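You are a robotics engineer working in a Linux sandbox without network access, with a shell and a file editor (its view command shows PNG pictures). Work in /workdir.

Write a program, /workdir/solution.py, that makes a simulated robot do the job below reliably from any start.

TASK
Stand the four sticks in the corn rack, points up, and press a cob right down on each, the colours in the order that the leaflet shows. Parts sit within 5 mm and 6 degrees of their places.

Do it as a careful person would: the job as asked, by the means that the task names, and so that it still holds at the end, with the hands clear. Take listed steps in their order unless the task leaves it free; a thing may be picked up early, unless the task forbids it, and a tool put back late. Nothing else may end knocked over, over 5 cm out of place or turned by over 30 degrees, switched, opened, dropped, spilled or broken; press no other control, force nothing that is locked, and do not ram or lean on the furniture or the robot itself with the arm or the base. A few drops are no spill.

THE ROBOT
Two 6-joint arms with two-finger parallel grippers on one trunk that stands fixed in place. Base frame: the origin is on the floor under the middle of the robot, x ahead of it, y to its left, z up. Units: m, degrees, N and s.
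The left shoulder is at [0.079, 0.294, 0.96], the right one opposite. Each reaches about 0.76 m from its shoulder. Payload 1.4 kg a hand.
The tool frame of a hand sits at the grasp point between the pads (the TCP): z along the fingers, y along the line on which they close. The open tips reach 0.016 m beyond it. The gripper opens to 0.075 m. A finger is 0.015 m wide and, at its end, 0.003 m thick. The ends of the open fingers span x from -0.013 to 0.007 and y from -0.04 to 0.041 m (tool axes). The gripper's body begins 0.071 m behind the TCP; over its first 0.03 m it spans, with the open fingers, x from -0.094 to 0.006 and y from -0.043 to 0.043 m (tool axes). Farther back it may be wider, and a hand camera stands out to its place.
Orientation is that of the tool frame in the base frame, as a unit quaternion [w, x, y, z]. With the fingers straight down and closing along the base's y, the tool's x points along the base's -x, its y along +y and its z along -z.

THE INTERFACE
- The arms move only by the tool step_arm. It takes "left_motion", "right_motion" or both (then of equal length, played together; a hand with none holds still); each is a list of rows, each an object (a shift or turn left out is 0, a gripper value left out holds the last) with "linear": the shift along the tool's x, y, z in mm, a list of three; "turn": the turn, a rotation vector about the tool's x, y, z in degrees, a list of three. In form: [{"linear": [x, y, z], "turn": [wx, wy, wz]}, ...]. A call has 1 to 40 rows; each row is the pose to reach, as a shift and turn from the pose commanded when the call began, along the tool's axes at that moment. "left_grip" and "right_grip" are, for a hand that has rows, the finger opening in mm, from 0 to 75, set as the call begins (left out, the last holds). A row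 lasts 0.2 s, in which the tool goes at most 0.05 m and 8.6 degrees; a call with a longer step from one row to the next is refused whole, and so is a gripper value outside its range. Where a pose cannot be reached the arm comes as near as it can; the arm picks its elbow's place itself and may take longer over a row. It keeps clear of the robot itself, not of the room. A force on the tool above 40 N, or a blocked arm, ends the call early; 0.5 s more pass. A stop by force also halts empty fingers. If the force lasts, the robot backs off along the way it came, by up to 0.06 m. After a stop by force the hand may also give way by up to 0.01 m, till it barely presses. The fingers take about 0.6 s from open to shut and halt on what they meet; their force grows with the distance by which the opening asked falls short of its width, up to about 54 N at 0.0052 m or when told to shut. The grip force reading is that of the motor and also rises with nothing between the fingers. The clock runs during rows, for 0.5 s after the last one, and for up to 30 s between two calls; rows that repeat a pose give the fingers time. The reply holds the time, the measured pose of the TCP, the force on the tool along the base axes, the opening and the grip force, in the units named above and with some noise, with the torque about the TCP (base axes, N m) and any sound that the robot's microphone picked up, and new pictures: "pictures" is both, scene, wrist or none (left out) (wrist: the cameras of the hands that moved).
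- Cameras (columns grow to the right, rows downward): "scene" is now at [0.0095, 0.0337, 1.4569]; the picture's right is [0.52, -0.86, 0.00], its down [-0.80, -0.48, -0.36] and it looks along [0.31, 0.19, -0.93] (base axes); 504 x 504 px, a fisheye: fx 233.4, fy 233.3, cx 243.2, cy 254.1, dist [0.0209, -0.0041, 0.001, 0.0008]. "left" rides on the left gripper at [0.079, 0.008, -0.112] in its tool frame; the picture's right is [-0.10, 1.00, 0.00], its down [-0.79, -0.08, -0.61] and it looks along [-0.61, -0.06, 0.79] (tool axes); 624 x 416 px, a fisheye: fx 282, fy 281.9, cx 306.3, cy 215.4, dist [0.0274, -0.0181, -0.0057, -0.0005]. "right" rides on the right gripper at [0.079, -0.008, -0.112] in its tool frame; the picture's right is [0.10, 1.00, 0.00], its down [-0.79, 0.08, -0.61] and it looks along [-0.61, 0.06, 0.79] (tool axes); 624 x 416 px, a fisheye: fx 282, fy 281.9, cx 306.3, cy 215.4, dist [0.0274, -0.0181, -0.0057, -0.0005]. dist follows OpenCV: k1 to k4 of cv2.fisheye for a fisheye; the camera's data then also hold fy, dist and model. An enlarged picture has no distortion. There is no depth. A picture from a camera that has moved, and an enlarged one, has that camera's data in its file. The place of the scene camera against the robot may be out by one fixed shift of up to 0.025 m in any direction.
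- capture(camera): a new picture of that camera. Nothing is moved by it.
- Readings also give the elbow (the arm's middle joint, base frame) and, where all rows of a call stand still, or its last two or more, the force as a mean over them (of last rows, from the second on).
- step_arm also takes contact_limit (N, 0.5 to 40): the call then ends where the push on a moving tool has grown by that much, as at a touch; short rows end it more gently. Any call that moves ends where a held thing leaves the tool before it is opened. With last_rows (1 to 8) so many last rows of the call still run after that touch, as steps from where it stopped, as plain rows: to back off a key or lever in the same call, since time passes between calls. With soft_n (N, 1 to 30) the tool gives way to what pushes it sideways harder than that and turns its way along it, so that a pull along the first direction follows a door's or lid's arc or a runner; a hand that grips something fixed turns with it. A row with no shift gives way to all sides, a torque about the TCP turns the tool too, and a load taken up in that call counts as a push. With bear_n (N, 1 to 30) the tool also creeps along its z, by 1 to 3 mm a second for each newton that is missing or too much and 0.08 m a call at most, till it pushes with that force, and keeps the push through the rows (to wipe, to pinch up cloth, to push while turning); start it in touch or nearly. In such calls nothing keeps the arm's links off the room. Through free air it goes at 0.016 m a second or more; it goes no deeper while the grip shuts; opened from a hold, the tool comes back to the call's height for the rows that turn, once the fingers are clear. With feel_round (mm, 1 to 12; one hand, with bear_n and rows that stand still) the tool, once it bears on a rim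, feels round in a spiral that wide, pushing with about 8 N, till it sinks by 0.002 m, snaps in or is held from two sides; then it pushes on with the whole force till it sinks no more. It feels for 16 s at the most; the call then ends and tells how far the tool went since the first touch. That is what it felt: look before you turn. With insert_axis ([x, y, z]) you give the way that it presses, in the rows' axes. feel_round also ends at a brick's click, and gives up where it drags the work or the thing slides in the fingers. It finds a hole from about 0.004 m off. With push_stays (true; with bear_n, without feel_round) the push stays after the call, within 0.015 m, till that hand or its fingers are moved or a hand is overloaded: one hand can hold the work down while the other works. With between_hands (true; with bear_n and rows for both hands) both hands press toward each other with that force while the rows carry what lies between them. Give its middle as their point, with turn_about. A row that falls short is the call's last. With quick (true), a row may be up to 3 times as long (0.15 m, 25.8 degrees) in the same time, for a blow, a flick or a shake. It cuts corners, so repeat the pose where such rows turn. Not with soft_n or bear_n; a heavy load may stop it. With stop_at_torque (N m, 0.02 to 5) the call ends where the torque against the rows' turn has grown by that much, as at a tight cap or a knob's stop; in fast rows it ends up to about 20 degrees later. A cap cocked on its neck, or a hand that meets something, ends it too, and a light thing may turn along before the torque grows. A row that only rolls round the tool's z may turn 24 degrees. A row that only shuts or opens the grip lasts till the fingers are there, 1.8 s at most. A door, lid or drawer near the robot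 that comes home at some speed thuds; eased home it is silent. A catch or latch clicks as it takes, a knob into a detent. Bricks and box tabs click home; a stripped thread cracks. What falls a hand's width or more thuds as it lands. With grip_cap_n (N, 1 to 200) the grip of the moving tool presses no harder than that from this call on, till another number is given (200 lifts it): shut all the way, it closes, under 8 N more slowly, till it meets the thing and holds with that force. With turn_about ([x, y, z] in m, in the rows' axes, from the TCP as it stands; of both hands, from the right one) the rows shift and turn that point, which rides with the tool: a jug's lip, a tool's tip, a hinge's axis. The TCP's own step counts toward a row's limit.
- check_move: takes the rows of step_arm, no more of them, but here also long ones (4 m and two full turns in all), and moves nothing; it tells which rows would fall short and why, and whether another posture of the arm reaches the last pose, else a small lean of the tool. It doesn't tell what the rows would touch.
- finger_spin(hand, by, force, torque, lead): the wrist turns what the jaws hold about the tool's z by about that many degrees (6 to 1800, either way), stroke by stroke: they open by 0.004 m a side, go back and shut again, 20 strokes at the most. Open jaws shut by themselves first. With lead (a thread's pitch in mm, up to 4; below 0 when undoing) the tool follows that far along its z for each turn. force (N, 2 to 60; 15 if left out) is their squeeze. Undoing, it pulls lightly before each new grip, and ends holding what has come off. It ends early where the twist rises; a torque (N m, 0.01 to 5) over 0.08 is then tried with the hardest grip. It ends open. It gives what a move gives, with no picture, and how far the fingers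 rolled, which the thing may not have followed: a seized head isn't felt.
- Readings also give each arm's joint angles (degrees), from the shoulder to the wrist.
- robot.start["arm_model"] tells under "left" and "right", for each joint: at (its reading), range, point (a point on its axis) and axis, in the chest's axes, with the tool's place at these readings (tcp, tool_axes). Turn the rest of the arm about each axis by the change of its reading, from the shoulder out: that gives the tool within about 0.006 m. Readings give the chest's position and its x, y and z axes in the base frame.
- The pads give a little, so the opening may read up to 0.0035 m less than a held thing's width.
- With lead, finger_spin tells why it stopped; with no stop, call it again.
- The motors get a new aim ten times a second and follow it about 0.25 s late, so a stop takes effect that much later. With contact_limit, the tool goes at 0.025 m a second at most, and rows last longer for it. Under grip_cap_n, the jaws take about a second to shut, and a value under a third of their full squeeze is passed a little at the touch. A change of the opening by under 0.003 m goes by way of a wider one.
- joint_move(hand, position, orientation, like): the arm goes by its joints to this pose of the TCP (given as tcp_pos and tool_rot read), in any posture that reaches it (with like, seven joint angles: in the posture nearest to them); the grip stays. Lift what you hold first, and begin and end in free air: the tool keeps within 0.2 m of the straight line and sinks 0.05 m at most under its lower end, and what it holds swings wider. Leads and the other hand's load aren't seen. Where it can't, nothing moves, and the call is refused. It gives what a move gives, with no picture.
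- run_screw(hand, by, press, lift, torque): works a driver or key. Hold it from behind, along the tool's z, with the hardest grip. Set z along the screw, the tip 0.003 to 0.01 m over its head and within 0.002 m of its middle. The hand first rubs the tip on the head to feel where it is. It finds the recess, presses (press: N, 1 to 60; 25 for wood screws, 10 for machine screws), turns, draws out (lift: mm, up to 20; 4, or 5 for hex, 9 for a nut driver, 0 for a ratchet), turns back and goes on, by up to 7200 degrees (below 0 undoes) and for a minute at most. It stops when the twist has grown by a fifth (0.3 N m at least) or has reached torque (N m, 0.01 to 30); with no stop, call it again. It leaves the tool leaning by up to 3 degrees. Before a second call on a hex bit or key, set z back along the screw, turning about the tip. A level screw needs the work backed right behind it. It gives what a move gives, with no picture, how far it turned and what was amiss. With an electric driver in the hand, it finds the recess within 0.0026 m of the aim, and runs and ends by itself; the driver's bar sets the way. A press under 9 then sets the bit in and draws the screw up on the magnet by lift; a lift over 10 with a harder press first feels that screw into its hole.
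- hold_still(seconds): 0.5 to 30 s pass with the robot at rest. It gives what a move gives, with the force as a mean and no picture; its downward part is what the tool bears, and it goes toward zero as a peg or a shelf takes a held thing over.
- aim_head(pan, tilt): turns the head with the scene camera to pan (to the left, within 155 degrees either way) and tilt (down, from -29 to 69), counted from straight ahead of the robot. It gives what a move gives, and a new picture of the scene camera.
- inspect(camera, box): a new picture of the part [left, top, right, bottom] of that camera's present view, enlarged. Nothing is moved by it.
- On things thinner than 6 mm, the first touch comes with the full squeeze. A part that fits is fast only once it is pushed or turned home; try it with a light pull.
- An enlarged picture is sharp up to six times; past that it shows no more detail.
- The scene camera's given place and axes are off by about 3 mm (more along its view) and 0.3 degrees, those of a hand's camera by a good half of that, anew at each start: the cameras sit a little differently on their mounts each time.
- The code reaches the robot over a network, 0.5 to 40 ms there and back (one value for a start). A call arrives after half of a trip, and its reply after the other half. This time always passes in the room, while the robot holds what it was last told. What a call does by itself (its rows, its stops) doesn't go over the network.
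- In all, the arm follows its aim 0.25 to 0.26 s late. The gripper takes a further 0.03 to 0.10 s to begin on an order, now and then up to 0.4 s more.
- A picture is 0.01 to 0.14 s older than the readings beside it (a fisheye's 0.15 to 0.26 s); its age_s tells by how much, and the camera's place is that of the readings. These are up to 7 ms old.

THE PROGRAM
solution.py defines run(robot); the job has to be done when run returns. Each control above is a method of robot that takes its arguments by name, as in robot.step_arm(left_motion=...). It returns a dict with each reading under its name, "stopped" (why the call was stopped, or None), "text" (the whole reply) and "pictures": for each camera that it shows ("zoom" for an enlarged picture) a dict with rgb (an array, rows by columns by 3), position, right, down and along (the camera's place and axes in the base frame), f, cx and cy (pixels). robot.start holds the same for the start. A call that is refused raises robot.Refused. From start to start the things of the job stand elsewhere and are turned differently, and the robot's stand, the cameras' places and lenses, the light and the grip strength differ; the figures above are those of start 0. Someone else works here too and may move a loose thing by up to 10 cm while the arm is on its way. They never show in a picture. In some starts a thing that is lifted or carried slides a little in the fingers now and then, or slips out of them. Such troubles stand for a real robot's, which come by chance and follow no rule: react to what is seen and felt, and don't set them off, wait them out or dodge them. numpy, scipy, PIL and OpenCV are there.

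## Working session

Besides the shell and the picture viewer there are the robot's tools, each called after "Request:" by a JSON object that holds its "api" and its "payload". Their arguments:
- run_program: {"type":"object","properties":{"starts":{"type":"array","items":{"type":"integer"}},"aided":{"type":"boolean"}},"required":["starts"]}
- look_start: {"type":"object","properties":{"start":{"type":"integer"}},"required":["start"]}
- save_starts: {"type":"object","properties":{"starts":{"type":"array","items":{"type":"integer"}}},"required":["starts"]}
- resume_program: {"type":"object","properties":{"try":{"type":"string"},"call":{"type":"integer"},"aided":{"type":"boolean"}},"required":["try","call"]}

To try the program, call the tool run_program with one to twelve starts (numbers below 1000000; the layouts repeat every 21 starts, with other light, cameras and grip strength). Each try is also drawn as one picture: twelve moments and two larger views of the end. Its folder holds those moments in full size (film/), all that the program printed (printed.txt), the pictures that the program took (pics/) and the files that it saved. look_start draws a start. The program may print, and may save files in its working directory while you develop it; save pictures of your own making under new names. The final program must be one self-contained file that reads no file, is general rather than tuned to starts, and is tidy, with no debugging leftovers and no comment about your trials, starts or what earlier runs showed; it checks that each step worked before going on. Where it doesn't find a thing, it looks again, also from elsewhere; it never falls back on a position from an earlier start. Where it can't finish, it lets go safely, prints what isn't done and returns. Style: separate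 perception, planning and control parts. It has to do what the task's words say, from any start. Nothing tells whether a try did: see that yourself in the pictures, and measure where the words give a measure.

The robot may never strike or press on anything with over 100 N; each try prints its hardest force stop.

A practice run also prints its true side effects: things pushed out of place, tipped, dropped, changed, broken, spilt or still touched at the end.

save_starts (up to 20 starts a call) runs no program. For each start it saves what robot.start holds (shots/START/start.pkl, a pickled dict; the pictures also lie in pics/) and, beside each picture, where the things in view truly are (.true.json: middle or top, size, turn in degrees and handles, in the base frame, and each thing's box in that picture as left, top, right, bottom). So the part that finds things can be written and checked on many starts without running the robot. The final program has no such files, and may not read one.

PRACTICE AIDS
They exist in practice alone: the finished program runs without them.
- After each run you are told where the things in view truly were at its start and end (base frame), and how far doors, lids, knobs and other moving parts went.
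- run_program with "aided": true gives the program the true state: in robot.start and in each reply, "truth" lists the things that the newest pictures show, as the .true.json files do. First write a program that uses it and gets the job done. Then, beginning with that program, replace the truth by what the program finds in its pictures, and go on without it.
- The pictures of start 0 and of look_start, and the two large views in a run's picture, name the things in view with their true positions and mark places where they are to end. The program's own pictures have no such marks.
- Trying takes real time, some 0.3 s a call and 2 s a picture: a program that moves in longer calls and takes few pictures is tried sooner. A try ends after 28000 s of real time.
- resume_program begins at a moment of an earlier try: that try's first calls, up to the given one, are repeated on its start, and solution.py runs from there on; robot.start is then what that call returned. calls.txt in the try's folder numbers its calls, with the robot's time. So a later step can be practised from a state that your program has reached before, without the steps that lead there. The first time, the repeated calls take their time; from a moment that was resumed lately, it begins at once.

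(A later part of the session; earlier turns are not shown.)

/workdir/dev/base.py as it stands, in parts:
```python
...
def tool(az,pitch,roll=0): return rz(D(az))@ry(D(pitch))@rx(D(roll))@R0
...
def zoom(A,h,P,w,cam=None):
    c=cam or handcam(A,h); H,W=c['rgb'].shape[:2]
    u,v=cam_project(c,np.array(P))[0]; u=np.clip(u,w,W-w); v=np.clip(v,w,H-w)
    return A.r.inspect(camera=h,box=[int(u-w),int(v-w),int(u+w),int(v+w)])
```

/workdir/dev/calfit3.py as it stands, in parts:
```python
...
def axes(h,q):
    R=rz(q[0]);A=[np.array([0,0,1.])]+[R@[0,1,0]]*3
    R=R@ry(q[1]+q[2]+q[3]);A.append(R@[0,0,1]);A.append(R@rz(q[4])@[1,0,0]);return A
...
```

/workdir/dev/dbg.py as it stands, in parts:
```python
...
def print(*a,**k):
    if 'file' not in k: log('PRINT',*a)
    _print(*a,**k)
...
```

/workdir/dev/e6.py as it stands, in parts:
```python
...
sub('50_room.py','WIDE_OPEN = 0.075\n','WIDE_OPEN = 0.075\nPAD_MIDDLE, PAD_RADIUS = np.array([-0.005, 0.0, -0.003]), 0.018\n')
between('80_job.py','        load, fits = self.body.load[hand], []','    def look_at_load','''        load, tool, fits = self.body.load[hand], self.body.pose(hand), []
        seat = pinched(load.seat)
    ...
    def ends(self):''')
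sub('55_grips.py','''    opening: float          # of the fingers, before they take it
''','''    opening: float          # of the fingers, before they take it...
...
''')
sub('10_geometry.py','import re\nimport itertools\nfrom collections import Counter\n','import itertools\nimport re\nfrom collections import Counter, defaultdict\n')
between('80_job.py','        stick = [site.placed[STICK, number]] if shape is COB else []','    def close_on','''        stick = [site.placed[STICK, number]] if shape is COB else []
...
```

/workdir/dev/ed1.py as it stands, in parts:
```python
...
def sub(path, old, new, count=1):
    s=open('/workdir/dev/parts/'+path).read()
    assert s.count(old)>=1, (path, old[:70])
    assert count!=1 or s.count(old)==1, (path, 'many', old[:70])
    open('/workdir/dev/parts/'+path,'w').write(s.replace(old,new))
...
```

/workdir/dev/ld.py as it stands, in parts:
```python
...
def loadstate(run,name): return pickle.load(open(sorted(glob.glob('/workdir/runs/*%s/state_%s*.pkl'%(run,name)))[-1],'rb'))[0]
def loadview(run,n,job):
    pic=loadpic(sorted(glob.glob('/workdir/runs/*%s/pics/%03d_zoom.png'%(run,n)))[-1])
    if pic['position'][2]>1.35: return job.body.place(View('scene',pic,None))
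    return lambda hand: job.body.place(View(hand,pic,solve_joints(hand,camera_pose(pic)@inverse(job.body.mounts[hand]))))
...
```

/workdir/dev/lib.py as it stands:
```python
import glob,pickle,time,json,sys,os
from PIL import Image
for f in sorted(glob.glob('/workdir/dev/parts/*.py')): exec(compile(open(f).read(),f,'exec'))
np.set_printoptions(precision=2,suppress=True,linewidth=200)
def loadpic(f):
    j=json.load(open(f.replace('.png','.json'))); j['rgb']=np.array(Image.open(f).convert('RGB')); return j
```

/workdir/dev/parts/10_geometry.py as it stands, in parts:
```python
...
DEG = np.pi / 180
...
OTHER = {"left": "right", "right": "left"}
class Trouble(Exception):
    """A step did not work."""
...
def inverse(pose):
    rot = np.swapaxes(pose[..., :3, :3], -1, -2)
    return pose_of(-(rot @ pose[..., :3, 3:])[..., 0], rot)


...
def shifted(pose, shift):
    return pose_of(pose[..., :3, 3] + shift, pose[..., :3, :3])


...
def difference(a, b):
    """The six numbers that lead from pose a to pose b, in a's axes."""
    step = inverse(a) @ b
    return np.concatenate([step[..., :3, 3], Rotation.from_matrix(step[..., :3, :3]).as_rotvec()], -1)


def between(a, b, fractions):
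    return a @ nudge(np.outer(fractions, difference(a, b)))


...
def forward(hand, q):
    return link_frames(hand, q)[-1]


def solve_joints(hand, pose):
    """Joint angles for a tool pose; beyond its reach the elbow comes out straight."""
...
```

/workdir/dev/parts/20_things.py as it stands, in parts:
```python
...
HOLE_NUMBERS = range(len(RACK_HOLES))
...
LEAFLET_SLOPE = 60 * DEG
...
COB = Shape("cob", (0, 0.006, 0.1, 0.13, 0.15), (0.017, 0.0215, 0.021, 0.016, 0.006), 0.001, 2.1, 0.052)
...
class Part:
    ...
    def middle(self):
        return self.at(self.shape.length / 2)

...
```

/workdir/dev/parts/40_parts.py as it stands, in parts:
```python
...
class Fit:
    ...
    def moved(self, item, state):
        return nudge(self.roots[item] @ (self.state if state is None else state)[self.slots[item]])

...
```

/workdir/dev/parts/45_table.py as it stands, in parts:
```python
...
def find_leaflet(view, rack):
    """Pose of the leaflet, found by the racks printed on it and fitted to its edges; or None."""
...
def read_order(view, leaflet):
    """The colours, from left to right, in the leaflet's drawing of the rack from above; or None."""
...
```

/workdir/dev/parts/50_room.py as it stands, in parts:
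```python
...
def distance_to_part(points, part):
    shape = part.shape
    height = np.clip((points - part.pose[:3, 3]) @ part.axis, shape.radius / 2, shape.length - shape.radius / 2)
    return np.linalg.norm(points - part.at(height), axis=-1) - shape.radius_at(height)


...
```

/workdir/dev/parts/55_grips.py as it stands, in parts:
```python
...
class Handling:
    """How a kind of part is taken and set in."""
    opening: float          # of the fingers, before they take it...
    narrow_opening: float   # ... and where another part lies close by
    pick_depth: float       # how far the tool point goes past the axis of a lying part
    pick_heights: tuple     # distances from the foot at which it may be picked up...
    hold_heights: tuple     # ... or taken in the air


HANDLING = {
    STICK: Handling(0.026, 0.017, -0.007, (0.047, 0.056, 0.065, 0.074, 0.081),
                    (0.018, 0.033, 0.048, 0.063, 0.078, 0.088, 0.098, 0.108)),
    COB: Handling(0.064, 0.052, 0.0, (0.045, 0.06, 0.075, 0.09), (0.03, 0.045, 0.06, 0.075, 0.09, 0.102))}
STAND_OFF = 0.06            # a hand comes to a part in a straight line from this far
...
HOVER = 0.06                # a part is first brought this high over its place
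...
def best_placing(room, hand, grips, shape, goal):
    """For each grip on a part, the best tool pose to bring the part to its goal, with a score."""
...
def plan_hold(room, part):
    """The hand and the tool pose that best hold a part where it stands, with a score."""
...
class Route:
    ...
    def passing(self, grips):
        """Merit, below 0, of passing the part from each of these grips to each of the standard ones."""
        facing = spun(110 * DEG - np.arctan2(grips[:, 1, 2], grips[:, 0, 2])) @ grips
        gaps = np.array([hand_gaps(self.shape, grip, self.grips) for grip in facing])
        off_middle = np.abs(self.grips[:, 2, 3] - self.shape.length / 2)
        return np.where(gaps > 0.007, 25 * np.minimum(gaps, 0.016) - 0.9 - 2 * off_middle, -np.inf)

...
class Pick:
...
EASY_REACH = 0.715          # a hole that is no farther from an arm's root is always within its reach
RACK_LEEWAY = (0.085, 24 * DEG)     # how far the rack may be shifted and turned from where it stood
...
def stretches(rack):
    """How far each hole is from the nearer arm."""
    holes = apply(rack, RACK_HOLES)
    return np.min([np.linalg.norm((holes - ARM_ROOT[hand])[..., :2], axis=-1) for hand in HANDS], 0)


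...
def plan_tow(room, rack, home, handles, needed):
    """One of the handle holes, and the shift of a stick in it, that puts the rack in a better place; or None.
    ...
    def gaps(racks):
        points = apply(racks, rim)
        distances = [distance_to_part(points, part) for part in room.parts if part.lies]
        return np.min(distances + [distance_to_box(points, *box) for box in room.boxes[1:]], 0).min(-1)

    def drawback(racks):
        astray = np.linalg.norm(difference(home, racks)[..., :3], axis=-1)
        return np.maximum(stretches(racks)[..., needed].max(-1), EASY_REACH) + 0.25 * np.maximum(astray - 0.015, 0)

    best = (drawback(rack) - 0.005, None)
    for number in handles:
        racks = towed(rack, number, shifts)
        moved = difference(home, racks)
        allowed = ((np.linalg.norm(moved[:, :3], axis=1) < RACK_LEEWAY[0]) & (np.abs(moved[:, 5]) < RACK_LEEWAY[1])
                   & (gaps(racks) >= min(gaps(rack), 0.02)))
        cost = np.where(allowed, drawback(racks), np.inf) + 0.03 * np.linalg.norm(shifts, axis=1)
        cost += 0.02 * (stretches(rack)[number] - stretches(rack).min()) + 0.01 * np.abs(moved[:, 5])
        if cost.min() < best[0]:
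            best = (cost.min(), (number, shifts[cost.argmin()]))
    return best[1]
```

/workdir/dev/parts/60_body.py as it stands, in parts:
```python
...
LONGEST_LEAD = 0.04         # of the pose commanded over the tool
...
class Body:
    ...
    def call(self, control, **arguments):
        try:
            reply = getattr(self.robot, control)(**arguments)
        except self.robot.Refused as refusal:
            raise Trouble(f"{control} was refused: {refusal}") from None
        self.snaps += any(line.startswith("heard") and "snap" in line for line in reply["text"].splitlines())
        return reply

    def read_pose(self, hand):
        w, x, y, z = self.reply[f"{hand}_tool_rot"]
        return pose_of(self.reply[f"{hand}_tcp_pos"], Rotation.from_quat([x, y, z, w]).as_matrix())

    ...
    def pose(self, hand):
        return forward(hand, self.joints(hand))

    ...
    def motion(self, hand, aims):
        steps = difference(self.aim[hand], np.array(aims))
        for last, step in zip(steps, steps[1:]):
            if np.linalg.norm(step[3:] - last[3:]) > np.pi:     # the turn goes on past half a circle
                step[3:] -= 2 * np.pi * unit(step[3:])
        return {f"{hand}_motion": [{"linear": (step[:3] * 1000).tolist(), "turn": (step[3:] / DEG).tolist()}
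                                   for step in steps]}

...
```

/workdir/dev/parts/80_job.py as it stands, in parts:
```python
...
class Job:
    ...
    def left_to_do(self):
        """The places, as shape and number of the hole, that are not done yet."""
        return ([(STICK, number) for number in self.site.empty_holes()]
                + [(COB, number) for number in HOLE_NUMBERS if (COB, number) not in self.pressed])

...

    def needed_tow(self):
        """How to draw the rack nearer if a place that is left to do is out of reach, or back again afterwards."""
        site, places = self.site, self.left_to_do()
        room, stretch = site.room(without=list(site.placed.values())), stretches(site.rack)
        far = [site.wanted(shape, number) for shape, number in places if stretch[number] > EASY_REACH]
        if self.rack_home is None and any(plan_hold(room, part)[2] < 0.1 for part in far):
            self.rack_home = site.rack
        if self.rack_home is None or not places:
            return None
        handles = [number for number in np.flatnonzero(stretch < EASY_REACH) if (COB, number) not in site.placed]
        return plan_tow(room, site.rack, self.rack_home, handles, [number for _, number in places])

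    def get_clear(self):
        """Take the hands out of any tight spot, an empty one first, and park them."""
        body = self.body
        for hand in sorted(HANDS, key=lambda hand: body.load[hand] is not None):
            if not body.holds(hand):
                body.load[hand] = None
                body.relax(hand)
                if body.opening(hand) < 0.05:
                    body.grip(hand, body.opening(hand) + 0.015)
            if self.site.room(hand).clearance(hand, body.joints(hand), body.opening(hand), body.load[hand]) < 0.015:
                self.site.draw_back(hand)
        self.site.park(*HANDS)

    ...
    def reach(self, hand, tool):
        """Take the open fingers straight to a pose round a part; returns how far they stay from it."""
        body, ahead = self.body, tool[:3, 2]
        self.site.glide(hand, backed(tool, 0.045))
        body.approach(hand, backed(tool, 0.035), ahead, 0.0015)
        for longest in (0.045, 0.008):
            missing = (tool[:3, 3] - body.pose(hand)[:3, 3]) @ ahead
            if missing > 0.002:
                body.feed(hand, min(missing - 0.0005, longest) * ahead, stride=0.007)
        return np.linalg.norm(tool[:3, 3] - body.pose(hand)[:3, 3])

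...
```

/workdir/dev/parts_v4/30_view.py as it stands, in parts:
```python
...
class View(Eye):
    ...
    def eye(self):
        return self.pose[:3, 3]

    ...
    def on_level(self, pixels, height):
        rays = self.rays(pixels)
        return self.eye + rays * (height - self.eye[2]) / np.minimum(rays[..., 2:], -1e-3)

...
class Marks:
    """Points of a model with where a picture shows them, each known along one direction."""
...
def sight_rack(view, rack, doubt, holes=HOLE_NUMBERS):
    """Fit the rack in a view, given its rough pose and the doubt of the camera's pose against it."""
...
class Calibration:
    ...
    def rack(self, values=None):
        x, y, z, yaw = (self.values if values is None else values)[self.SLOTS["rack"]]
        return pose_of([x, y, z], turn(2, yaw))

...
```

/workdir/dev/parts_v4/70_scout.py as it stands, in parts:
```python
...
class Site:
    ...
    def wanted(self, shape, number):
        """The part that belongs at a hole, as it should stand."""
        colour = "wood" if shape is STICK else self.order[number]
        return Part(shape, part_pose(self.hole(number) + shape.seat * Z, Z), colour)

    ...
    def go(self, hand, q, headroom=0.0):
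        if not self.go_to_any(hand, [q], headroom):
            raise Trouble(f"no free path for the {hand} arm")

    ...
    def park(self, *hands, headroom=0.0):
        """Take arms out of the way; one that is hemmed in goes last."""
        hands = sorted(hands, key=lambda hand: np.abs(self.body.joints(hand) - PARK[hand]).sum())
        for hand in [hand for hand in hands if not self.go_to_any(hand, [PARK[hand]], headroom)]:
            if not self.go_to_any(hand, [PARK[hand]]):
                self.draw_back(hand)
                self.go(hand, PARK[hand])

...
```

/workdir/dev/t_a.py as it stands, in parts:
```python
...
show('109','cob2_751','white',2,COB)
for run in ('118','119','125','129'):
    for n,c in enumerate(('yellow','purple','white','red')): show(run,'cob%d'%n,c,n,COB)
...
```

```bash
cd /workdir/dev; cat > e7.py <<'EOF'
from ed1 import *
sub('55_grips.py','''    def drawback(racks):
        astray = np.linalg.norm(difference(home, racks)[..., :3], axis=-1)
        return np.maximum(stretches(racks)[..., needed].max(-1), EASY_REACH) + 0.25 * np.maximum(astray - 0.015, 0)

    best = (drawback(rack) - 0.005, None)
''','''    def drawback(racks):
        return np.maximum(stretches(racks)[..., needed].max(-1), EASY_REACH) + 0.1 * distance(home, racks)

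    best = (drawback(rack) - 0.002, None)
''')
sub('55_grips.py','''        moved = difference(home, racks)
        allowed = ((np.linalg.norm(moved[:, :3], axis=1) < RACK_LEEWAY[0]) & (np.abs(moved[:, 5]) < RACK_LEEWAY[1])
                   & (gaps(racks) >= min(gaps(rack), 0.02)))
        cost = np.where(allowed, drawback(racks), np.inf) + 0.03 * np.linalg.norm(shifts, axis=1)
        cost += 0.02 * (stretches(rack)[number] - stretches(rack).min()) + 0.01 * np.abs(moved[:, 5])
''','''        turned = np.abs(difference(home, racks)[:, 5])
        allowed = ((distance(home, racks) < RACK_LEEWAY[0]) & (turned < RACK_LEEWAY[1])
                   & (gaps(racks) >= min(gaps(rack), 0.02)))
        cost = np.where(allowed, drawback(racks), np.inf) + 0.01 * np.linalg.norm(shifts, axis=1)
        cost += 0.02 * (stretches(rack)[number] - stretches(rack).min()) + 0.003 * turned
''')
sub('10_geometry.py','''def between(a, b, fractions):''','''def distance(a, b):
    """How far apart the origins of two poses are."""
    return np.linalg.norm(a[..., :3, 3] - b[..., :3, 3], axis=-1)


def between(a, b, fractions):''')
between('80_job.py','    def needed_tow','    def get_clear','''    def needed_tow(self):
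        """How to draw the rack nearer if a place that is left to do is out of reach, or back again afterwards."""
        site, places = self.site, self.left_to_do()
        room, stretch = site.room(without=list(site.placed.values())), stretches(site.rack)
        needed = [number for _, number in places]
        far = [site.wanted(shape, number) for shape, number in places if stretch[number] > EASY_REACH]
        if any(plan_hold(room, part)[2] < 0.1 for part in far):
            self.rack_home = site.rack if self.rack_home is None else self.rack_home
        elif (self.rack_home is None or not needed or distance(self.rack_home, site.rack) < 0.035
              or stretches(self.rack_home)[needed].max() > EASY_REACH + 0.02):
            return None
        handles = [number for number in np.flatnonzero(stretch < EASY_REACH) if (COB, number) not in site.placed]
        return plan_tow(room, site.rack, self.rack_home, handles, needed)

''')
sub('55_grips.py','''    hold_heights: tuple     # ... or taken in the air
''','''    hold_heights: tuple     # ... or taken in the air
    passing_cost: float     # how much better a hold must be to be worth a hand-over
''')
sub('55_grips.py','0.098, 0.108)),','0.098, 0.108), 0.5),')
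sub('55_grips.py','''    COB: Handling(0.064, 0.052, 0.0, (0.045, 0.06, 0.075, 0.09), (0.03, 0.045, 0.06, 0.075, 0.09, 0.102))}''','''    COB: Handling(0.064, 0.052, 0.0, (0.045, 0.06, 0.075, 0.09), (0.03, 0.045, 0.06, 0.075, 0.09, 0.102), 0.9)}''')
sub('55_grips.py','''        return np.where(gaps > 0.007, 25 * np.minimum(gaps, 0.016) - 0.9 - 2 * off_middle, -np.inf)''','''        merit = 25 * np.minimum(gaps - 0.016, 0) - 2 * off_middle - HANDLING[self.shape].passing_cost
        return np.where(gaps > 0.007, merit, -np.inf)''')
EOF
python3 e7.py; grep -n "distance\b" parts/*.py | grep -v distance_to | cut -c1-170; grep -n "np.linalg.norm(difference(" parts/*.py | cut -c1-200
```

```text
parts/10_geometry.py:96:def distance(a, b):
parts/50_room.py:95:        distance = middles[..., 2] - self.table - CLUTTER_HEIGHT
parts/50_room.py:97:            distance[..., FINGERS_START:] += CLUTTER_HEIGHT + 0.012
parts/50_room.py:98:        distance = np.minimum(distance, np.minimum(middles[..., 1] - self.sides[0], self.sides[1] - middles[..., 1]))
parts/50_room.py:104:        gaps = distance - radii
parts/50_room.py:173:def viewpoint(hand, target, distance, azimuth, elevation, ahead=17 * DEG, roll=0.0):
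parts/50_room.py:177:    return pose_of(target - sight[..., 2] * np.asarray(distance)[..., None] - rot @ CAMERA_SEAT[hand], rot)
parts/50_room.py:195:    distance = random.uniform(0.24, 0.5, n)
parts/50_room.py:196:    poses = viewpoint(hand, target + random.normal(0, [0.04, 0.04, 0], (n, 3)), distance,
parts/50_room.py:207:    q, distance, rise = q[good], distance[good], rise[good]
parts/50_room.py:208:    chosen = [np.argmin(np.abs(rise - 18 * DEG).max(1) + np.abs(distance - 0.42) + 0.2 * np.abs(q[:, 4:]).sum(1))]
parts/50_room.py:220:    distance, elevation, aside = combinations((0.3, 0.36, 0.42), np.arange(80, 34, -5) * DEG, (0, -0.4, 0.4))
parts/50_room.py:222:    q = solve_joints(hand, viewpoint(hand, spot, distance, azimuth, elevation))
parts/50_room.py:232:    azimuth, distance = random.uniform(-120, 120, n) * DEG, random.uniform(0.18, 0.55, n)
parts/50_room.py:234:    poses = viewpoint(hand, target, distance, azimuth, elevation, random.uniform(12, 26, n) * DEG, roll)
parts/50_room.py:237:    merit = novelty - 1.2 * distance - 0.5 * elevation - 0.3 * np.abs(roll)
parts/50_room.py:257:def plan_retreat(room, hand, pose, opening, load=None, distance=0.07):
parts/50_room.py:261:    steps = np.linspace(0, distance, 8)[:, None, None] * ways
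parts/55_grips.py:36:def backed(pose, distance):
parts/55_grips.py:37:    return pose @ pose_of(-distance * Z)
parts/55_grips.py:184:    distance = np.linalg.norm(middles - origin.middle, axis=1)
parts/55_grips.py:185:    return tools[np.where(merit > 0, merit + (np.arange(len(merit)) < 2) - distance, -np.inf).argmax()]
parts/55_grips.py:241:RACK_GYRATION = 0.125       # mean distance from the rack's middle at which the table's friction acts
parts/55_grips.py:275:        return np.maximum(stretches(racks)[..., needed].max(-1), EASY_REACH) + 0.1 * distance(home, racks)
parts/55_grips.py:281:        allowed = ((distance(home, racks) < RACK_LEEWAY[0]) & (turned < RACK_LEEWAY[1])
parts/80_job.py:98:        elif (self.rack_home is None or not needed or distance(self.rack_home, site.rack) < 0.035
parts/60_body.py:167:        if np.linalg.norm(difference(self.read_pose(hand), self.aim[hand])[:3]) > LONGEST_LEAD:
parts/60_body.py:203:            if np.linalg.norm(difference(forward(hand, q), aim)[:3]) > LONGEST_LEAD:
parts/70_scout.py:99:        self.check_move(hand, np.linalg.norm(difference(body.pose(hand), goal)[:3]) > 0.035 and stopped)
parts/80_job.py:272:        if self.reach(taker, pose @ grip) > 0.007 or np.linalg.norm(difference(giving, body.pose(giver))[:3]) > 0.006:
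parts/80_job.py:429:            lead = np.linalg.norm(difference(body.read_pose(hand), body.aim[hand])[:3])
```

```bash
cd /workdir/dev; cat > e8.py <<'EOF'
from ed1 import *
import re
sub('10_geometry.py','def distance(a, b):','def apart(a, b):')
sub('55_grips.py','distance(home, racks)','apart(home, racks)',2)
sub('80_job.py','distance(self.rack_home, site.rack)','apart(self.rack_home, site.rack)')
sub('60_body.py','np.linalg.norm(difference(self.read_pose(hand), self.aim[hand])[:3])','apart(self.read_pose(hand), self.aim[hand])')
sub('60_body.py','np.linalg.norm(difference(forward(hand, q), aim)[:3])','apart(forward(hand, q), aim)')
sub('70_scout.py','np.linalg.norm(difference(body.pose(hand), goal)[:3])','apart(body.pose(hand), goal)')
sub('80_job.py','np.linalg.norm(difference(giving, body.pose(giver))[:3])','apart(giving, body.pose(giver))')
sub('80_job.py','''            lead = np.linalg.norm(difference(body.read_pose(hand), body.aim[hand])[:3])
            if np.linalg.norm(missing) > 0.003 and lead < LONGEST_LEAD:''','''            if np.linalg.norm(missing) > 0.003 and apart(body.read_pose(hand), body.aim[hand]) < LONGEST_LEAD:''')
sub('80_job.py','return np.linalg.norm(tool[:3, 3] - body.pose(hand)[:3, 3])','return apart(tool, body.pose(hand))')
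EOF
python3 e8.py; sed -i "s/for run in ('118','119','125','129')/for run in ('123','125','129')/; s/    for n in (0,3): show.*//; s/^for run in ('123',/for run in (/" t_a.py; python3 t_a.py; awk 'length>120{print FILENAME":"FNR": "$0}' parts/*.py
```

```text
123 cob1_1015 purple ('left', array([ 0.,  0., 90.]), 'lean -12', 'flip', np.False_, 'open 52', 'direct 0.40 onward -1.41') 1.4s
109 cob2_751 white ('left', array([ 0.,  0., 90.]), 'lean -12', 'flip', np.False_, 'open 64', 'direct 0.60 onward -1.18') 2.0s
125 cob0 yellow ('left', array([ 0.,  0., 75.]), 'lean -12', 'flip', np.False_, 'open 64', 'direct 0.68 onward -1.24') 1.2s
125 cob1 purple ('left', array([ 0.,  0., 75.]), 'lean -12', 'flip', np.False_, 'open 64', 'direct 0.45 onward -1.57') 1.3s
125 cob2 white ('left', array([ 0.,  0., 75.]), 'lean -12', 'flip', np.False_, 'open 64', 'direct 0.47 onward -1.69') 1.7s
125 cob3 red ('left', array([ 0.,  0., 75.]), 'lean -12', 'flip', np.False_, 'open 64', 'direct -0.06 onward -2.20') 0.9s
129 cob0 yellow ('left', array([ 0.,  0., 75.]), 'lean -12', 'flip', np.False_, 'open 64', 'direct 0.68 onward -1.24') 1.3s
129 cob1 purple ('left', array([ 0.,  0., 90.]), 'lean -12', 'flip', np.False_, 'open 64', 'direct 0.44 onward -1.40') 1.2s
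129 cob2 white ('right', array([ 0.,  0., 45.]), 'lean -36', 'flip', np.False_, 'open 64', 'direct -inf onward -0.63') 1.4s
129 cob3 red ('left', array([ 0.,  0., 45.]), 'lean -30', 'flip', np.False_, 'open 64', 'direct -inf onward -0.40') 1.3s
state_stick3_94.pkl (np.int64(3), array([-20., 100.,   0.]), array([ 48.63, -58.02, -18.87])) [765.79 695.99 626.22 556.52]
state_stick0_229.pkl (np.int64(3), array([-20., 100.,   0.]), array([ 48.63, -58.02, -18.87])) [765.79 695.99 626.22 556.52]
state_stick0_267.pkl None [722.44 658.05 594.92 533.51]
state_stick0_323.pkl None [722.44 658.05 594.92 533.51]
state_stick1_453.pkl None [722.44 658.05 594.92 533.51]
state_stick2_551.pkl None [722.44 658.05 594.92 533.51]
state_cob0_665.pkl None [722.44 658.05 594.92 533.51]
state_cob1_726.pkl (np.int64(3), array([  15., -100.,    0.]), array([-0.13,  0.43,  4.49])) [722.44 658.05 594.92 533.51]
state_cob2_787.pkl (np.int64(3), array([  15., -100.,    0.]), array([-0.13,  0.43,  4.49])) [722.44 658.05 594.92 533.51]
state_cob3_847.pkl (np.int64(3), array([  15., -100.,    0.]), array([-0.13,  0.43,  4.49])) [722.44 658.05 594.92 533.51]
parts/30_view.py:185:     return Marks(np.tile(hole, (2, 1)), np.tile(middles[strangeness.argmin()], (2, 1)), np.eye(2), np.full(2, 1 / error))
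parts/45_table.py:50:         if np.linalg.norm(middle - around) < radius and all(distance_to_part(middle, part) > shape.radius for part in parts):
parts/45_table.py:100:     seen = view.on_level(np.percentile(printed, [3, 97], axis=0).mean(0), rack[2, 3] + middle[1] * np.sin(LEAFLET_SLOPE))
parts/45_table.py:133:         ranked = sorted((costs[range(len(discs)), order].sum(), order) for order in itertools.permutations(range(len(discs))))
parts/55_grips.py:209:     merit = (np.minimum(gaps[which], 0.018) / 0.018 + 10 * np.minimum(waiting[which], 0.04) + np.minimum(spare, 25 * DEG)
parts/60_body.py:247:             self.reply = self.call("step_arm", **self.motion(hand, [self.aim[hand]]), **{f"{hand}_grip": 1000 * opening})
parts/80_job.py:370:         tools, scores = best_placing(site.room(without=stick), hand, inverse(load.seat)[None], wanted.shape, wanted.pose)
```

```bash
cd /workdir/dev; cat parts/30_view.py
```

```text
# ======================================================================================
# Perception: pictures, the rack, calibration
# ======================================================================================

def camera_pose(picture):
    axes = np.array([picture["right"], picture["down"], picture["along"]], float).T
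    return pose_of(picture["position"], Rotation.from_matrix(axes).as_matrix())


def fisheye_pixels(lens, local):
    """Where points, given in a fisheye camera's frame, lie in its picture."""
    off_axis = np.hypot(local[:, 0], local[:, 1])
    theta = np.arctan2(off_axis, local[:, 2])
    bent = theta * (1 + sum(k * theta ** (2 * i + 2) for i, k in enumerate(lens["dist"])))
    scale = (bent / np.maximum(off_axis, 1e-9))[:, None] * [lens["f"], lens["fy"]]
    return local[:, :2] * scale + [lens["cx"], lens["cy"]]


@dataclass(eq=False)
class Eye:
    """A camera with its pose as read, and the joint readings of the arm that carries it."""
    camera: str
    joints: np.ndarray
    read_pose: np.ndarray


class View(Eye):
    """An enlarged picture, which has no distortion, with the best known pose of its camera."""

    def __init__(self, camera, picture, joints):
        super().__init__(camera, joints, camera_pose(picture))
        self.raw = np.asarray(picture["rgb"], np.float32)
        self.rgb = cv2.GaussianBlur(self.raw, (0, 0), 0.8)
        self.focal, self.centre = picture["f"], np.array([picture["cx"], picture["cy"]])
        self.pose = self.read_pose
        self.doubt = np.eye(6)      # covariance of the pose, in the camera's axes

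    @property
    def eye(self):
        return self.pose[:3, 3]

    def project(self, points, pose=None):
        pose = self.pose if pose is None else pose
        local = (points - pose[:3, 3]) @ pose[:3, :3]
        return self.centre + self.focal * local[..., :2] / np.maximum(local[..., 2:], 1e-3)

    def rays(self, pixels):
        flat = (np.asarray(pixels, float) - self.centre) / self.focal
        return unit(np.concatenate([flat, np.ones(flat.shape[:-1] + (1,))], -1) @ self.pose[:3, :3].T)

    def on_level(self, pixels, height):
        rays = self.rays(pixels)
        return self.eye + rays * (height - self.eye[2]) / np.minimum(rays[..., 2:], -1e-3)

    def mask(self, points, pose=None):
        """The part of the picture that the hull of some points covers."""
        hull = cv2.convexHull(np.round(self.project(points, pose)).astype(np.int32))
        return cv2.fillConvexPoly(np.zeros(self.raw.shape[:2], np.uint8), hull, 1)

    def sample(self, pixels, image=None):
        """The image at these pixels; NaN outside the picture."""
        image = self.rgb if image is None else image
        where = [pixels[..., 1], pixels[..., 0]]
        if image.ndim == 2:
            return ndimage.map_coordinates(image, where, order=1, cval=np.nan)
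        return np.stack([self.sample(pixels, image[..., k]) for k in range(3)], -1)


def greenness(rgb):
    return (rgb[..., 1] - rgb[..., 0]) / (rgb.sum(-1) + 30)


def peaks(scores, places):
    """Place and height of each row's highest score, refined by a parabola; NaN at a row's end."""
    scores = np.nan_to_num(scores, nan=-1e9)
    best = scores.argmax(1)
    k = np.clip(best, 1, scores.shape[1] - 2)
    a, b, c = (scores[np.arange(len(k)), k + d] for d in (-1, 0, 1))
    place = places[k] + (places[1] - places[0]) * 0.5 * (a - c) / np.minimum(a - 2 * b + c, -1e-9)
    return np.where((best == k) & (np.minimum(a, c) > -1e8), place, np.nan), b


@dataclass
class Marks:
    """Points of a model with where a picture shows them, each known along one direction."""
    points: np.ndarray
    pixels: np.ndarray
    normals: np.ndarray
    weights: np.ndarray

    def misses(self, view, camera):
        return np.sum((view.project(self.points, camera) - self.pixels) * self.normals, -1)

    @staticmethod
    def join(marks):
        return Marks(*(np.concatenate(column) for column in zip(*(vars(m).values() for m in marks))))


@dataclass
class RackSight:
    """The pose of a camera in the rack's frame, as one picture gives it."""
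    view: View
    camera: np.ndarray
    information: np.ndarray
    marks: Marks


def rack_edges(eye):
    """Corner pairs of the rack's visible edges, and whether each lies on its outline."""
    faces = [eye[1] < -RACK_HALF[1], eye[0] > RACK_HALF[0], eye[1] > RACK_HALF[1], eye[0] < -RACK_HALF[0]]
    for i in range(4):
        j = (i + 1) % 4
        yield i, j, not faces[i]
        if faces[i]:
            yield i + 4, j + 4, True
        if faces[i] != faces[j]:
            yield j, j + 4, True


def mark_rack_edges(view, camera, reach):
    """Look for the rack's edges within so many pixels of where this camera pose puts them."""
    middle = view.project(RACK_CORNERS.mean(0), camera)
    steps = np.arange(-reach - 1, reach + 1.01, 0.5)
    marks, sought = [], 0
    for i, j, outline in rack_edges(camera[:3, 3]):
        ends = RACK_CORNERS[[i, j]]
        points = np.linspace(*ends, int(np.linalg.norm(ends[1] - ends[0]) / 0.004))[1:-1]
        pixels = view.project(points, camera)
        normal = unit((pixels[-1] - pixels[0])[::-1] * [1, -1])
        normal = normal * np.sign(normal @ (pixels[0] - middle))
        colours = view.sample(pixels[:, None] + steps[:, None] * normal)
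        green = greenness(colours)
        if reach > 4:
            offsets, strength = peaks(green[:, :-4] - green[:, 4:], steps[2:-2])
            good = outline & (strength > 0.06) & (np.nan_to_num(green).max(1) > 0.09)
        else:
            contrast = colours[:, :2].mean(1) - colours[:, -2:].mean(1)
            level = np.sum(colours * contrast[:, None], -1)
            offsets, _ = peaks(level[:, :-2] - level[:, 2:], steps[1:-1])
            beyond = green[:, 0] - green[:, -1] > 0.04 if outline else green[:, -1] > 0.08
            good = (green[:, 0] > 0.08) & beyond & (np.linalg.norm(contrast, axis=1) > 6)
        good &= np.isfinite(offsets)
        count = good.sum()
        sought += np.isfinite(green[:, len(steps) // 2]).sum()
        if count >= 3:
            error = 0.25 if j < 4 else 0.5      # pixels; the foot lies in shadow
            marks.append(Marks(points[good], pixels[good] + offsets[good, None] * normal,
                               np.tile(normal, (count, 1)), np.full(count, 1 / error / np.sqrt(count / 3))))
    return marks, sought


def mark_rack_holes(view, camera, holes):
    """The middles of those of the given holes that the picture shows empty."""
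    marks = []
    ring = heading(np.linspace(0, 2 * np.pi, 24, endpoint=False))
    for hole in RACK_HOLES[list(holes)]:
        around = view.sample(view.project(hole + 0.008 * ring, camera))
        if not np.all(greenness(around) > 0.06):
            continue
        mask = view.mask(hole + 0.008 * ring, camera)
        pixels = np.argwhere(mask)[:, ::-1]
        dark = np.clip((0.85 - view.raw[mask > 0, 1] / np.median(around[:, 1])) / 0.35, 0, 1)
        if dark.sum() > max(3, 0.08 * len(dark)):
            middle = dark @ pixels / dark.sum()
            marks.append(Marks(np.tile(hole, (2, 1)), np.tile(middle, (2, 1)), np.eye(2), np.full(2, 4.0)))
    return marks


def find_hole(view, hole):
    """Marks for the dark mouth of an empty hole that should lie at a point, or None."""
    rim = view.project(hole + HOLE_RADIUS * heading(np.linspace(0, 2 * np.pi, 24))).astype(np.float32)
    if not np.isfinite(view.sample(rim)).all():
        return None
    ground = cv2.morphologyEx(view.rgb, cv2.MORPH_CLOSE, np.ones((int(np.ptp(rim, axis=0).max()) + 4,) * 2))
    dark = (view.rgb[..., 0] < 0.6 * ground[..., 0]) & (greenness(ground) > 0.015)
    _, _, stats, middles = cv2.connectedComponentsWithStats(dark.astype(np.uint8))
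    moves = slopes(lambda six: view.project(hole, view.pose @ nudge(six)), np.zeros(6))
    misses = middles - view.project(hole)
    strangeness = np.sum(misses @ np.linalg.inv(moves @ view.doubt @ moves.T) * misses, 1)
    strangeness += (np.log(stats[:, cv2.CC_STAT_AREA] / max(cv2.contourArea(rim), 1)) / 0.12) ** 2
    strangeness += (np.log(stats[:, cv2.CC_STAT_WIDTH] / (np.ptp(rim[:, 0]) + 1)) / 0.1) ** 2
    if strangeness.min() > 25:
        return None
    error = 0.3 + 0.01 * np.ptp(rim[:, 0])
    return Marks(np.tile(hole, (2, 1)), np.tile(middles[strangeness.argmin()], (2, 1)), np.eye(2), np.full(2, 1 / error))


def aim_at_rack(view, camera, reach):
    """Turn a camera pose so that the rack's outline covers as much green as it can."""
    shrink = 4
    green = cv2.resize(np.clip(greenness(view.rgb) / 0.06 - 1, -1, 1), None, fx=1 / shrink, fy=1 / shrink,
                       interpolation=cv2.INTER_AREA)
    pad = int(reach / shrink) + 1
    shape = np.zeros(green.shape, np.float32)
    corners = view.project(RACK_CORNERS, camera)
    cv2.fillConvexPoly(shape, cv2.convexHull(np.round(corners / shrink).astype(np.int32)), 1)
    shape -= 0.5 * (cv2.dilate(shape, np.ones((7, 7))) - shape)
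    score = cv2.matchTemplate(np.pad(green, pad), shape, cv2.TM_CCORR)
    shift = (np.array(cv2.minMaxLoc(score)[3]) - pad) * shrink
    before, after = (np.append((p - view.centre) / view.focal, 1) for p in (corners.mean(0), corners.mean(0) + shift))
    return camera @ pose_of(np.zeros(3), swing(after, before))


def sight_rack(view, rack, doubt, holes=HOLE_NUMBERS):
    """Fit the rack in a view, given its rough pose and the doubt of the camera's pose against it."""
    start = inverse(rack) @ view.pose
    whiten = np.linalg.inv(np.linalg.cholesky(doubt))
    moves = slopes(lambda six: view.project(RACK_CORNERS.mean(0), start @ nudge(six)), np.zeros(6))
    reach = 3.5 * np.sqrt(np.trace(moves @ doubt @ moves.T)) + 4
    camera = aim_at_rack(view, start, reach) if reach > 25 else start
    for span in [r for r in (24, 14, 8) if r < 1.5 * reach] + [5, 3, 3]:
        marks, sought = mark_rack_edges(view, camera, span)
        found = mark_rack_holes(view, camera, holes) if span <= 5 else []
        if len(marks) < 2:
            return None
        marks = Marks.join(marks + found)
        scale = max(span / 4, 0.7)

        def residuals(six):
            misses = marks.misses(view, start @ nudge(six))
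            robust = np.sign(misses) * scale * np.sqrt(np.log1p((misses / scale) ** 2))
            return np.concatenate([robust * marks.weights * 0.7 / scale, whiten @ six])

        camera = start @ nudge(least_squares(residuals, difference(start, camera), x_scale=0.01, max_nfev=12).x)
    close = np.abs(marks.misses(view, camera)) < 1.0
    if close.sum() < max(30, 0.4 * sought) or close.mean() < 0.75:
        return None
    marks = Marks(*(column[close] for column in vars(marks).values()))
    change = slopes(lambda six: marks.misses(view, camera @ nudge(six)) * marks.weights, np.zeros(6))
    return RackSight(view, camera, change.T @ change, marks)


def spot_rack(view, table):
    """Rough pose of the rack from the largest green patch of a view, or None."""
    mask = cv2.morphologyEx((greenness(view.rgb) > 0.09).astype(np.uint8), cv2.MORPH_OPEN, np.ones((5, 5)))
    count, labels, stats, _ = cv2.connectedComponentsWithStats(mask)
    if count < 2:
        return None
    pixels = np.argwhere(labels == 1 + stats[1:, cv2.CC_STAT_AREA].argmax())[:, ::-1]
    flat = view.on_level(pixels, table + 0.6 * RACK_HEIGHT)[:, :2]
    middle, size, tilt = cv2.minAreaRect(flat.astype(np.float32))
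    if not 1.2 * RACK_HALF[0] < max(size) < 3 * RACK_HALF[0]:
        return None
    yaw = (tilt + (0 if size[0] > size[1] else 90)) * DEG
    return pose_of([*middle, table], turn(2, yaw))


def rack_strays(view, rack, leaflet):
    """Whether a view shows the rack's green well outside where it should be."""
    allowed = view.mask(apply(rack, RACK_CORNERS + 0.008 * np.sign(RACK_CORNERS - RACK_CORNERS.mean(0))))
    green = cv2.erode((greenness(view.rgb) > 0.09).astype(np.uint8), np.ones((3, 3)))
    return (green > allowed + view.mask(apply(leaflet, LEAFLET_CORNERS))).sum() > 0.01 * allowed.sum()


def label_side(sights):
    """Positive if the label is on the rack's -y face, negative if it is on the other one."""
    vote = 0.0
    along, up = np.meshgrid(np.linspace(-0.035, 0.035, 30), np.linspace(0.014, 0.032, 8))
    for sight, side in itertools.product(sights, (-1, 1)):
        points = np.stack([along, np.full_like(up, side * RACK_HALF[1]), up], -1).reshape(-1, 3)
        facing = side * unit(sight.camera[:3, 3] - points.mean(0))[1]
        if facing < 0.2:
            continue
        green = greenness(sight.view.sample(sight.view.project(points, sight.camera))).reshape(up.shape)
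        if np.isfinite(green).all() and (green > 0.05).mean() > 0.15:
            strokes = np.abs(np.diff((green > 0.05).astype(float), axis=1)).sum(1).mean()
            vote -= side * facing * np.clip(strokes / 3 - 1, -1, 1)
    return vote


class Calibration:
    """What the readings don't tell: each joint's offset and give, and each camera's true seat."""

    PLAY = np.array([0.15, 0.05, 0.05, 0.08, 0.1, 0.1]) * DEG       # differs from move to move
    ARM_MEAN = np.r_[np.zeros(6), np.array([0, 0.04, 0.07, 0.27, 0.3, 0]) * DEG, np.zeros(6)]
    ARM_SPREAD = np.r_[np.full(6, 2.2 * DEG), np.array([0.001, 0.04, 0.04, 0.12, 0.25, 0.001]) * DEG,
                       np.full(3, 0.0015), np.full(3, 0.2 * DEG)]
    SCENE_SPREAD = np.r_[np.full(3, 0.015), np.full(3, 0.3 * DEG)]
    RACK_SPREAD = np.array([0.1, 0.1, 0.005, 0.3])
    SLOTS = {"left": slice(0, 18), "right": slice(18, 36), "scene": slice(36, 42), "rack": slice(42, 46)}

    def __init__(self):
        self.mean = np.r_[self.ARM_MEAN, self.ARM_MEAN, np.zeros(6), 0, 0, TABLE_HEIGHT_GUESS, 0]
        self.spread = np.r_[self.ARM_SPREAD, self.ARM_SPREAD, self.SCENE_SPREAD, self.RACK_SPREAD]
        self.values = self.mean.copy()
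        self.covariance = np.diag(self.spread ** 2)
        self.prior, self.sights, self.cost = self.covariance, [], 0.0

    def joint_errors(self, hand, q, values=None):
        own = (self.values if values is None else values)[self.SLOTS[hand]]
        return own[:6] + own[6:12] * gravity_torques(hand, q)

    def camera(self, view, values=None, play=0.0):
        """True pose of a view's camera."""
        own = (self.values if values is None else values)[self.SLOTS[view.camera]]
        if view.camera == "scene":
            return shifted(view.read_pose, own[:3]) @ nudge(np.r_[np.zeros(3), own[3:]])
        hand, q = view.camera, view.joints
        read, true = forward(hand, np.array([q, q + self.joint_errors(hand, q, values) + play]))
        return true @ inverse(read) @ view.read_pose @ nudge(own[12:])

    def rack(self, values=None):
        x, y, z, yaw = (self.values if values is None else values)[self.SLOTS["rack"]]
        return pose_of([x, y, z], turn(2, yaw))

    def play_doubt(self, view):
        """Covariance of a camera's pose that is left after any calibration."""
        floor = np.diag(np.r_[np.full(3, 0.0002), np.full(3, 0.02 * DEG)] ** 2)
        if view.camera == "scene":
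            return floor
        pose = self.camera(view)
        moves = slopes(lambda play: difference(pose, self.camera(view, play=play)), np.zeros(6)) * self.PLAY
        return moves @ moves.T + floor

    def against_rack(self, view, values):
        return inverse(self.rack(values)) @ self.camera(view, values)

    def doubt_against_rack(self, view):
        pose = self.against_rack(view, self.values)
        moves = slopes(lambda values: difference(pose, self.against_rack(view, values)), self.values)
        return moves @ self.covariance @ moves.T + self.play_doubt(view)

    def settle(self):
        """Keep what the sights have taught, and drop the sights themselves."""
        self.mean, self.prior, self.sights, self.cost = self.values.copy(), self.covariance.copy(), [], 0.0

    def restart_rack(self, rack):
        """Take the rack to stand near this pose, keeping all that is known of the robot."""
        slot = self.SLOTS["rack"]
        self.values[slot] = [*rack[:3, 3], np.arctan2(rack[1, 0], rack[0, 0])]
        free = [slot.start, slot.start + 1, slot.start + 3]
        self.covariance[free, :] = self.covariance[:, free] = 0
        self.covariance[free, free] = np.array([0.02, 0.02, 5 * DEG]) ** 2
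        self.settle()

    def turn_rack_round(self):
        """Count the holes from the other end."""
        self.values[self.SLOTS["rack"].stop - 1] += np.pi
        self.settle()

    def learn(self, sight):
        """Add a sight of the rack and solve again; a sight that contradicts the others is turned down."""
        doubt = np.linalg.inv(sight.information + 1e-3 * np.eye(6)) + self.play_doubt(sight.view)
        sights = self.sights + [(sight, np.linalg.inv(np.linalg.cholesky(doubt)))]
        whiten = np.linalg.inv(np.linalg.cholesky(self.prior))

        def residuals(values):
            misses = [w @ difference(s.camera, self.against_rack(s.view, values)) for s, w in sights]
            return np.concatenate(misses + [whiten @ (values - self.mean)])

        values = self.values
        for _ in range(3 if len(sights) < 4 or sight.view.camera != sights[-2][0].view.camera else 1):
            change = slopes(residuals, values)
            covariance = np.linalg.inv(change.T @ change)
            values = values - covariance @ change.T @ residuals(values)
        cost = np.sum(residuals(values) ** 2)
        if cost > self.cost + 60:
            return False
        self.sights, self.values, self.covariance, self.cost = sights, values, covariance, cost
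        return True
```

```bash
cd /workdir/dev; cat > e9.py <<'EOF'
from ed1 import *
sub('30_view.py','''    @staticmethod
    def join(marks):''','''    @staticmethod
    def single(point, pixel, error):
        """One point that is known along both of the picture's axes."""
        return Marks(np.tile(point, (2, 1)), np.tile(pixel, (2, 1)), np.eye(2), np.full(2, 1 / error))

    @staticmethod
    def join(marks):''')
sub('30_view.py','''            middle = dark @ pixels / dark.sum()
            marks.append(Marks(np.tile(hole, (2, 1)), np.tile(middle, (2, 1)), np.eye(2), np.full(2, 4.0)))
''','''            marks.append(Marks.single(hole, dark @ pixels / dark.sum(), 0.25))
''')
sub('30_view.py','''    error = 0.3 + 0.01 * np.ptp(rim[:, 0])
    return Marks(np.tile(hole, (2, 1)), np.tile(middles[strangeness.argmin()], (2, 1)), np.eye(2), np.full(2, 1 / error))
''','''    return Marks.single(hole, middles[strangeness.argmin()], 0.3 + 0.01 * np.ptp(rim[:, 0]))
''')
sub('30_view.py','for i, j, outline in rack_edges','for i, j, outer in rack_edges')
sub('30_view.py','good = outline & (strength','good = outer & (strength')
sub('30_view.py','> 0.04 if outline else','> 0.04 if outer else')
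sub('45_table.py','''        if np.linalg.norm(middle - around) < radius and all(distance_to_part(middle, part) > shape.radius for part in parts):
''','''        new = all(distance_to_part(middle, part) > shape.radius for part in parts)
        if new and np.linalg.norm(middle - around) < radius:
''')
sub('45_table.py','''    seen = view.on_level(np.percentile(printed, [3, 97], axis=0).mean(0), rack[2, 3] + middle[1] * np.sin(LEAFLET_SLOPE))
''','''    height = rack[2, 3] + middle[1] * np.sin(LEAFLET_SLOPE)
    seen = view.on_level(np.percentile(printed, [3, 97], axis=0).mean(0), height)
''')
sub('45_table.py','''        ranked = sorted((costs[range(len(discs)), order].sum(), order) for order in itertools.permutations(range(len(discs))))
''','''        ranked = sorted((costs[HOLE_NUMBERS, order].sum(), order) for order in itertools.permutations(HOLE_NUMBERS))
''')
sub('55_grips.py','''    merit = (np.minimum(gaps[which], 0.018) / 0.018 + 10 * np.minimum(waiting[which], 0.04) + np.minimum(spare, 25 * DEG)
             - 3 * np''','''    merit = (np.minimum(gaps[which], 0.018) / 0.018 + 10 * np.minimum(waiting[which], 0.04)
             + np.minimum(spare, 25 * DEG) - 3 * np''')
sub('60_body.py','''            self.reply = self.call("step_arm", **self.motion(hand, [self.aim[hand]]), **{f"{hand}_grip": 1000 * opening})
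''','''            order = {f"{hand}_grip": 1000 * opening, **self.motion(hand, [self.aim[hand]])}
            self.reply = self.call("step_arm", **order)
''')
sub('80_job.py','''        tools, scores = best_placing(site.room(without=stick), hand, inverse(load.seat)[None], wanted.shape, wanted.pose)
        if scores[0] <= 0:
            raise Trouble(f"the {hand} hand cannot bring the {wanted} to its place")
        site.park(OTHER[hand])
        site.go(hand, solve_joints(hand, shifted(tools[0], HOVER * Z)))
''','''        tools, _ = best_placing(site.room(without=stick), hand, inverse(load.seat)[None], wanted.shape, wanted.pose)
        site.park(OTHER[hand])
        site.go(hand, solve_joints(hand, shifted(tools[0], HOVER * Z)))
''')
EOF
python3 e9.py; awk 'length>120{print FILENAME":"FNR": "$0}' parts/*.py; ./build.sh dbg.py; python3 t_leaf.py 2>&1 | tail -3; rm -f /workdir/runs/033_start1{18,19,20,22,24,29,13,21}/fit*.pkl; df -h /workdir | tail -1
```

```text
2821 ../solution.py
    for p in spot_parts(v,sh,col,np.array(ar),0.3):
             ~~~~~~~~~~^^^^^^^^^^^^^^^^^^^^^^^^^^^
TypeError: spot_parts() takes 4 positional arguments but 5 were given
/dev/vda        252G   11G   72G  13% /
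```

```bash
cd /workdir/dev; cat > t_a.py <<'EOF'
exec(open('/workdir/dev/ld.py').read())
for run in ('033_start123','033_start110'):
    job=loadstate(run,'cob0'); site=job.site
    d=glob.glob('/workdir/runs/%s/pics/*zoom.png'%run); ns=sorted(int(os.path.basename(f).split('_')[0]) for f in d)[:4]
    print([read_order(loadview(run,n,job),site.leaflet) for n in ns], find_leaflet(loadview(run,ns[0],job),site.rack)[:3,3], site.leaflet[:3,3])
    v=loadview(run,ns[1],job); print(sight_rack(v,job.rack_home if job.rack_home is not None else site.rack,v.doubt) is not None)
EOF
python3 t_a.py
```

```text
[None, None, ['yellow', 'purple', 'white', 'red'], ['yellow', 'purple', 'white', 'red']] [ 0.85 -0.23  0.74] [ 0.85 -0.23  0.74]
True
[['yellow', 'purple', 'white', 'red'], None, ['yellow', 'purple', 'white', 'red'], ['yellow', 'purple', 'white', 'red']] [ 0.66 -0.12  0.74] [ 0.66 -0.12  0.74]
True
```

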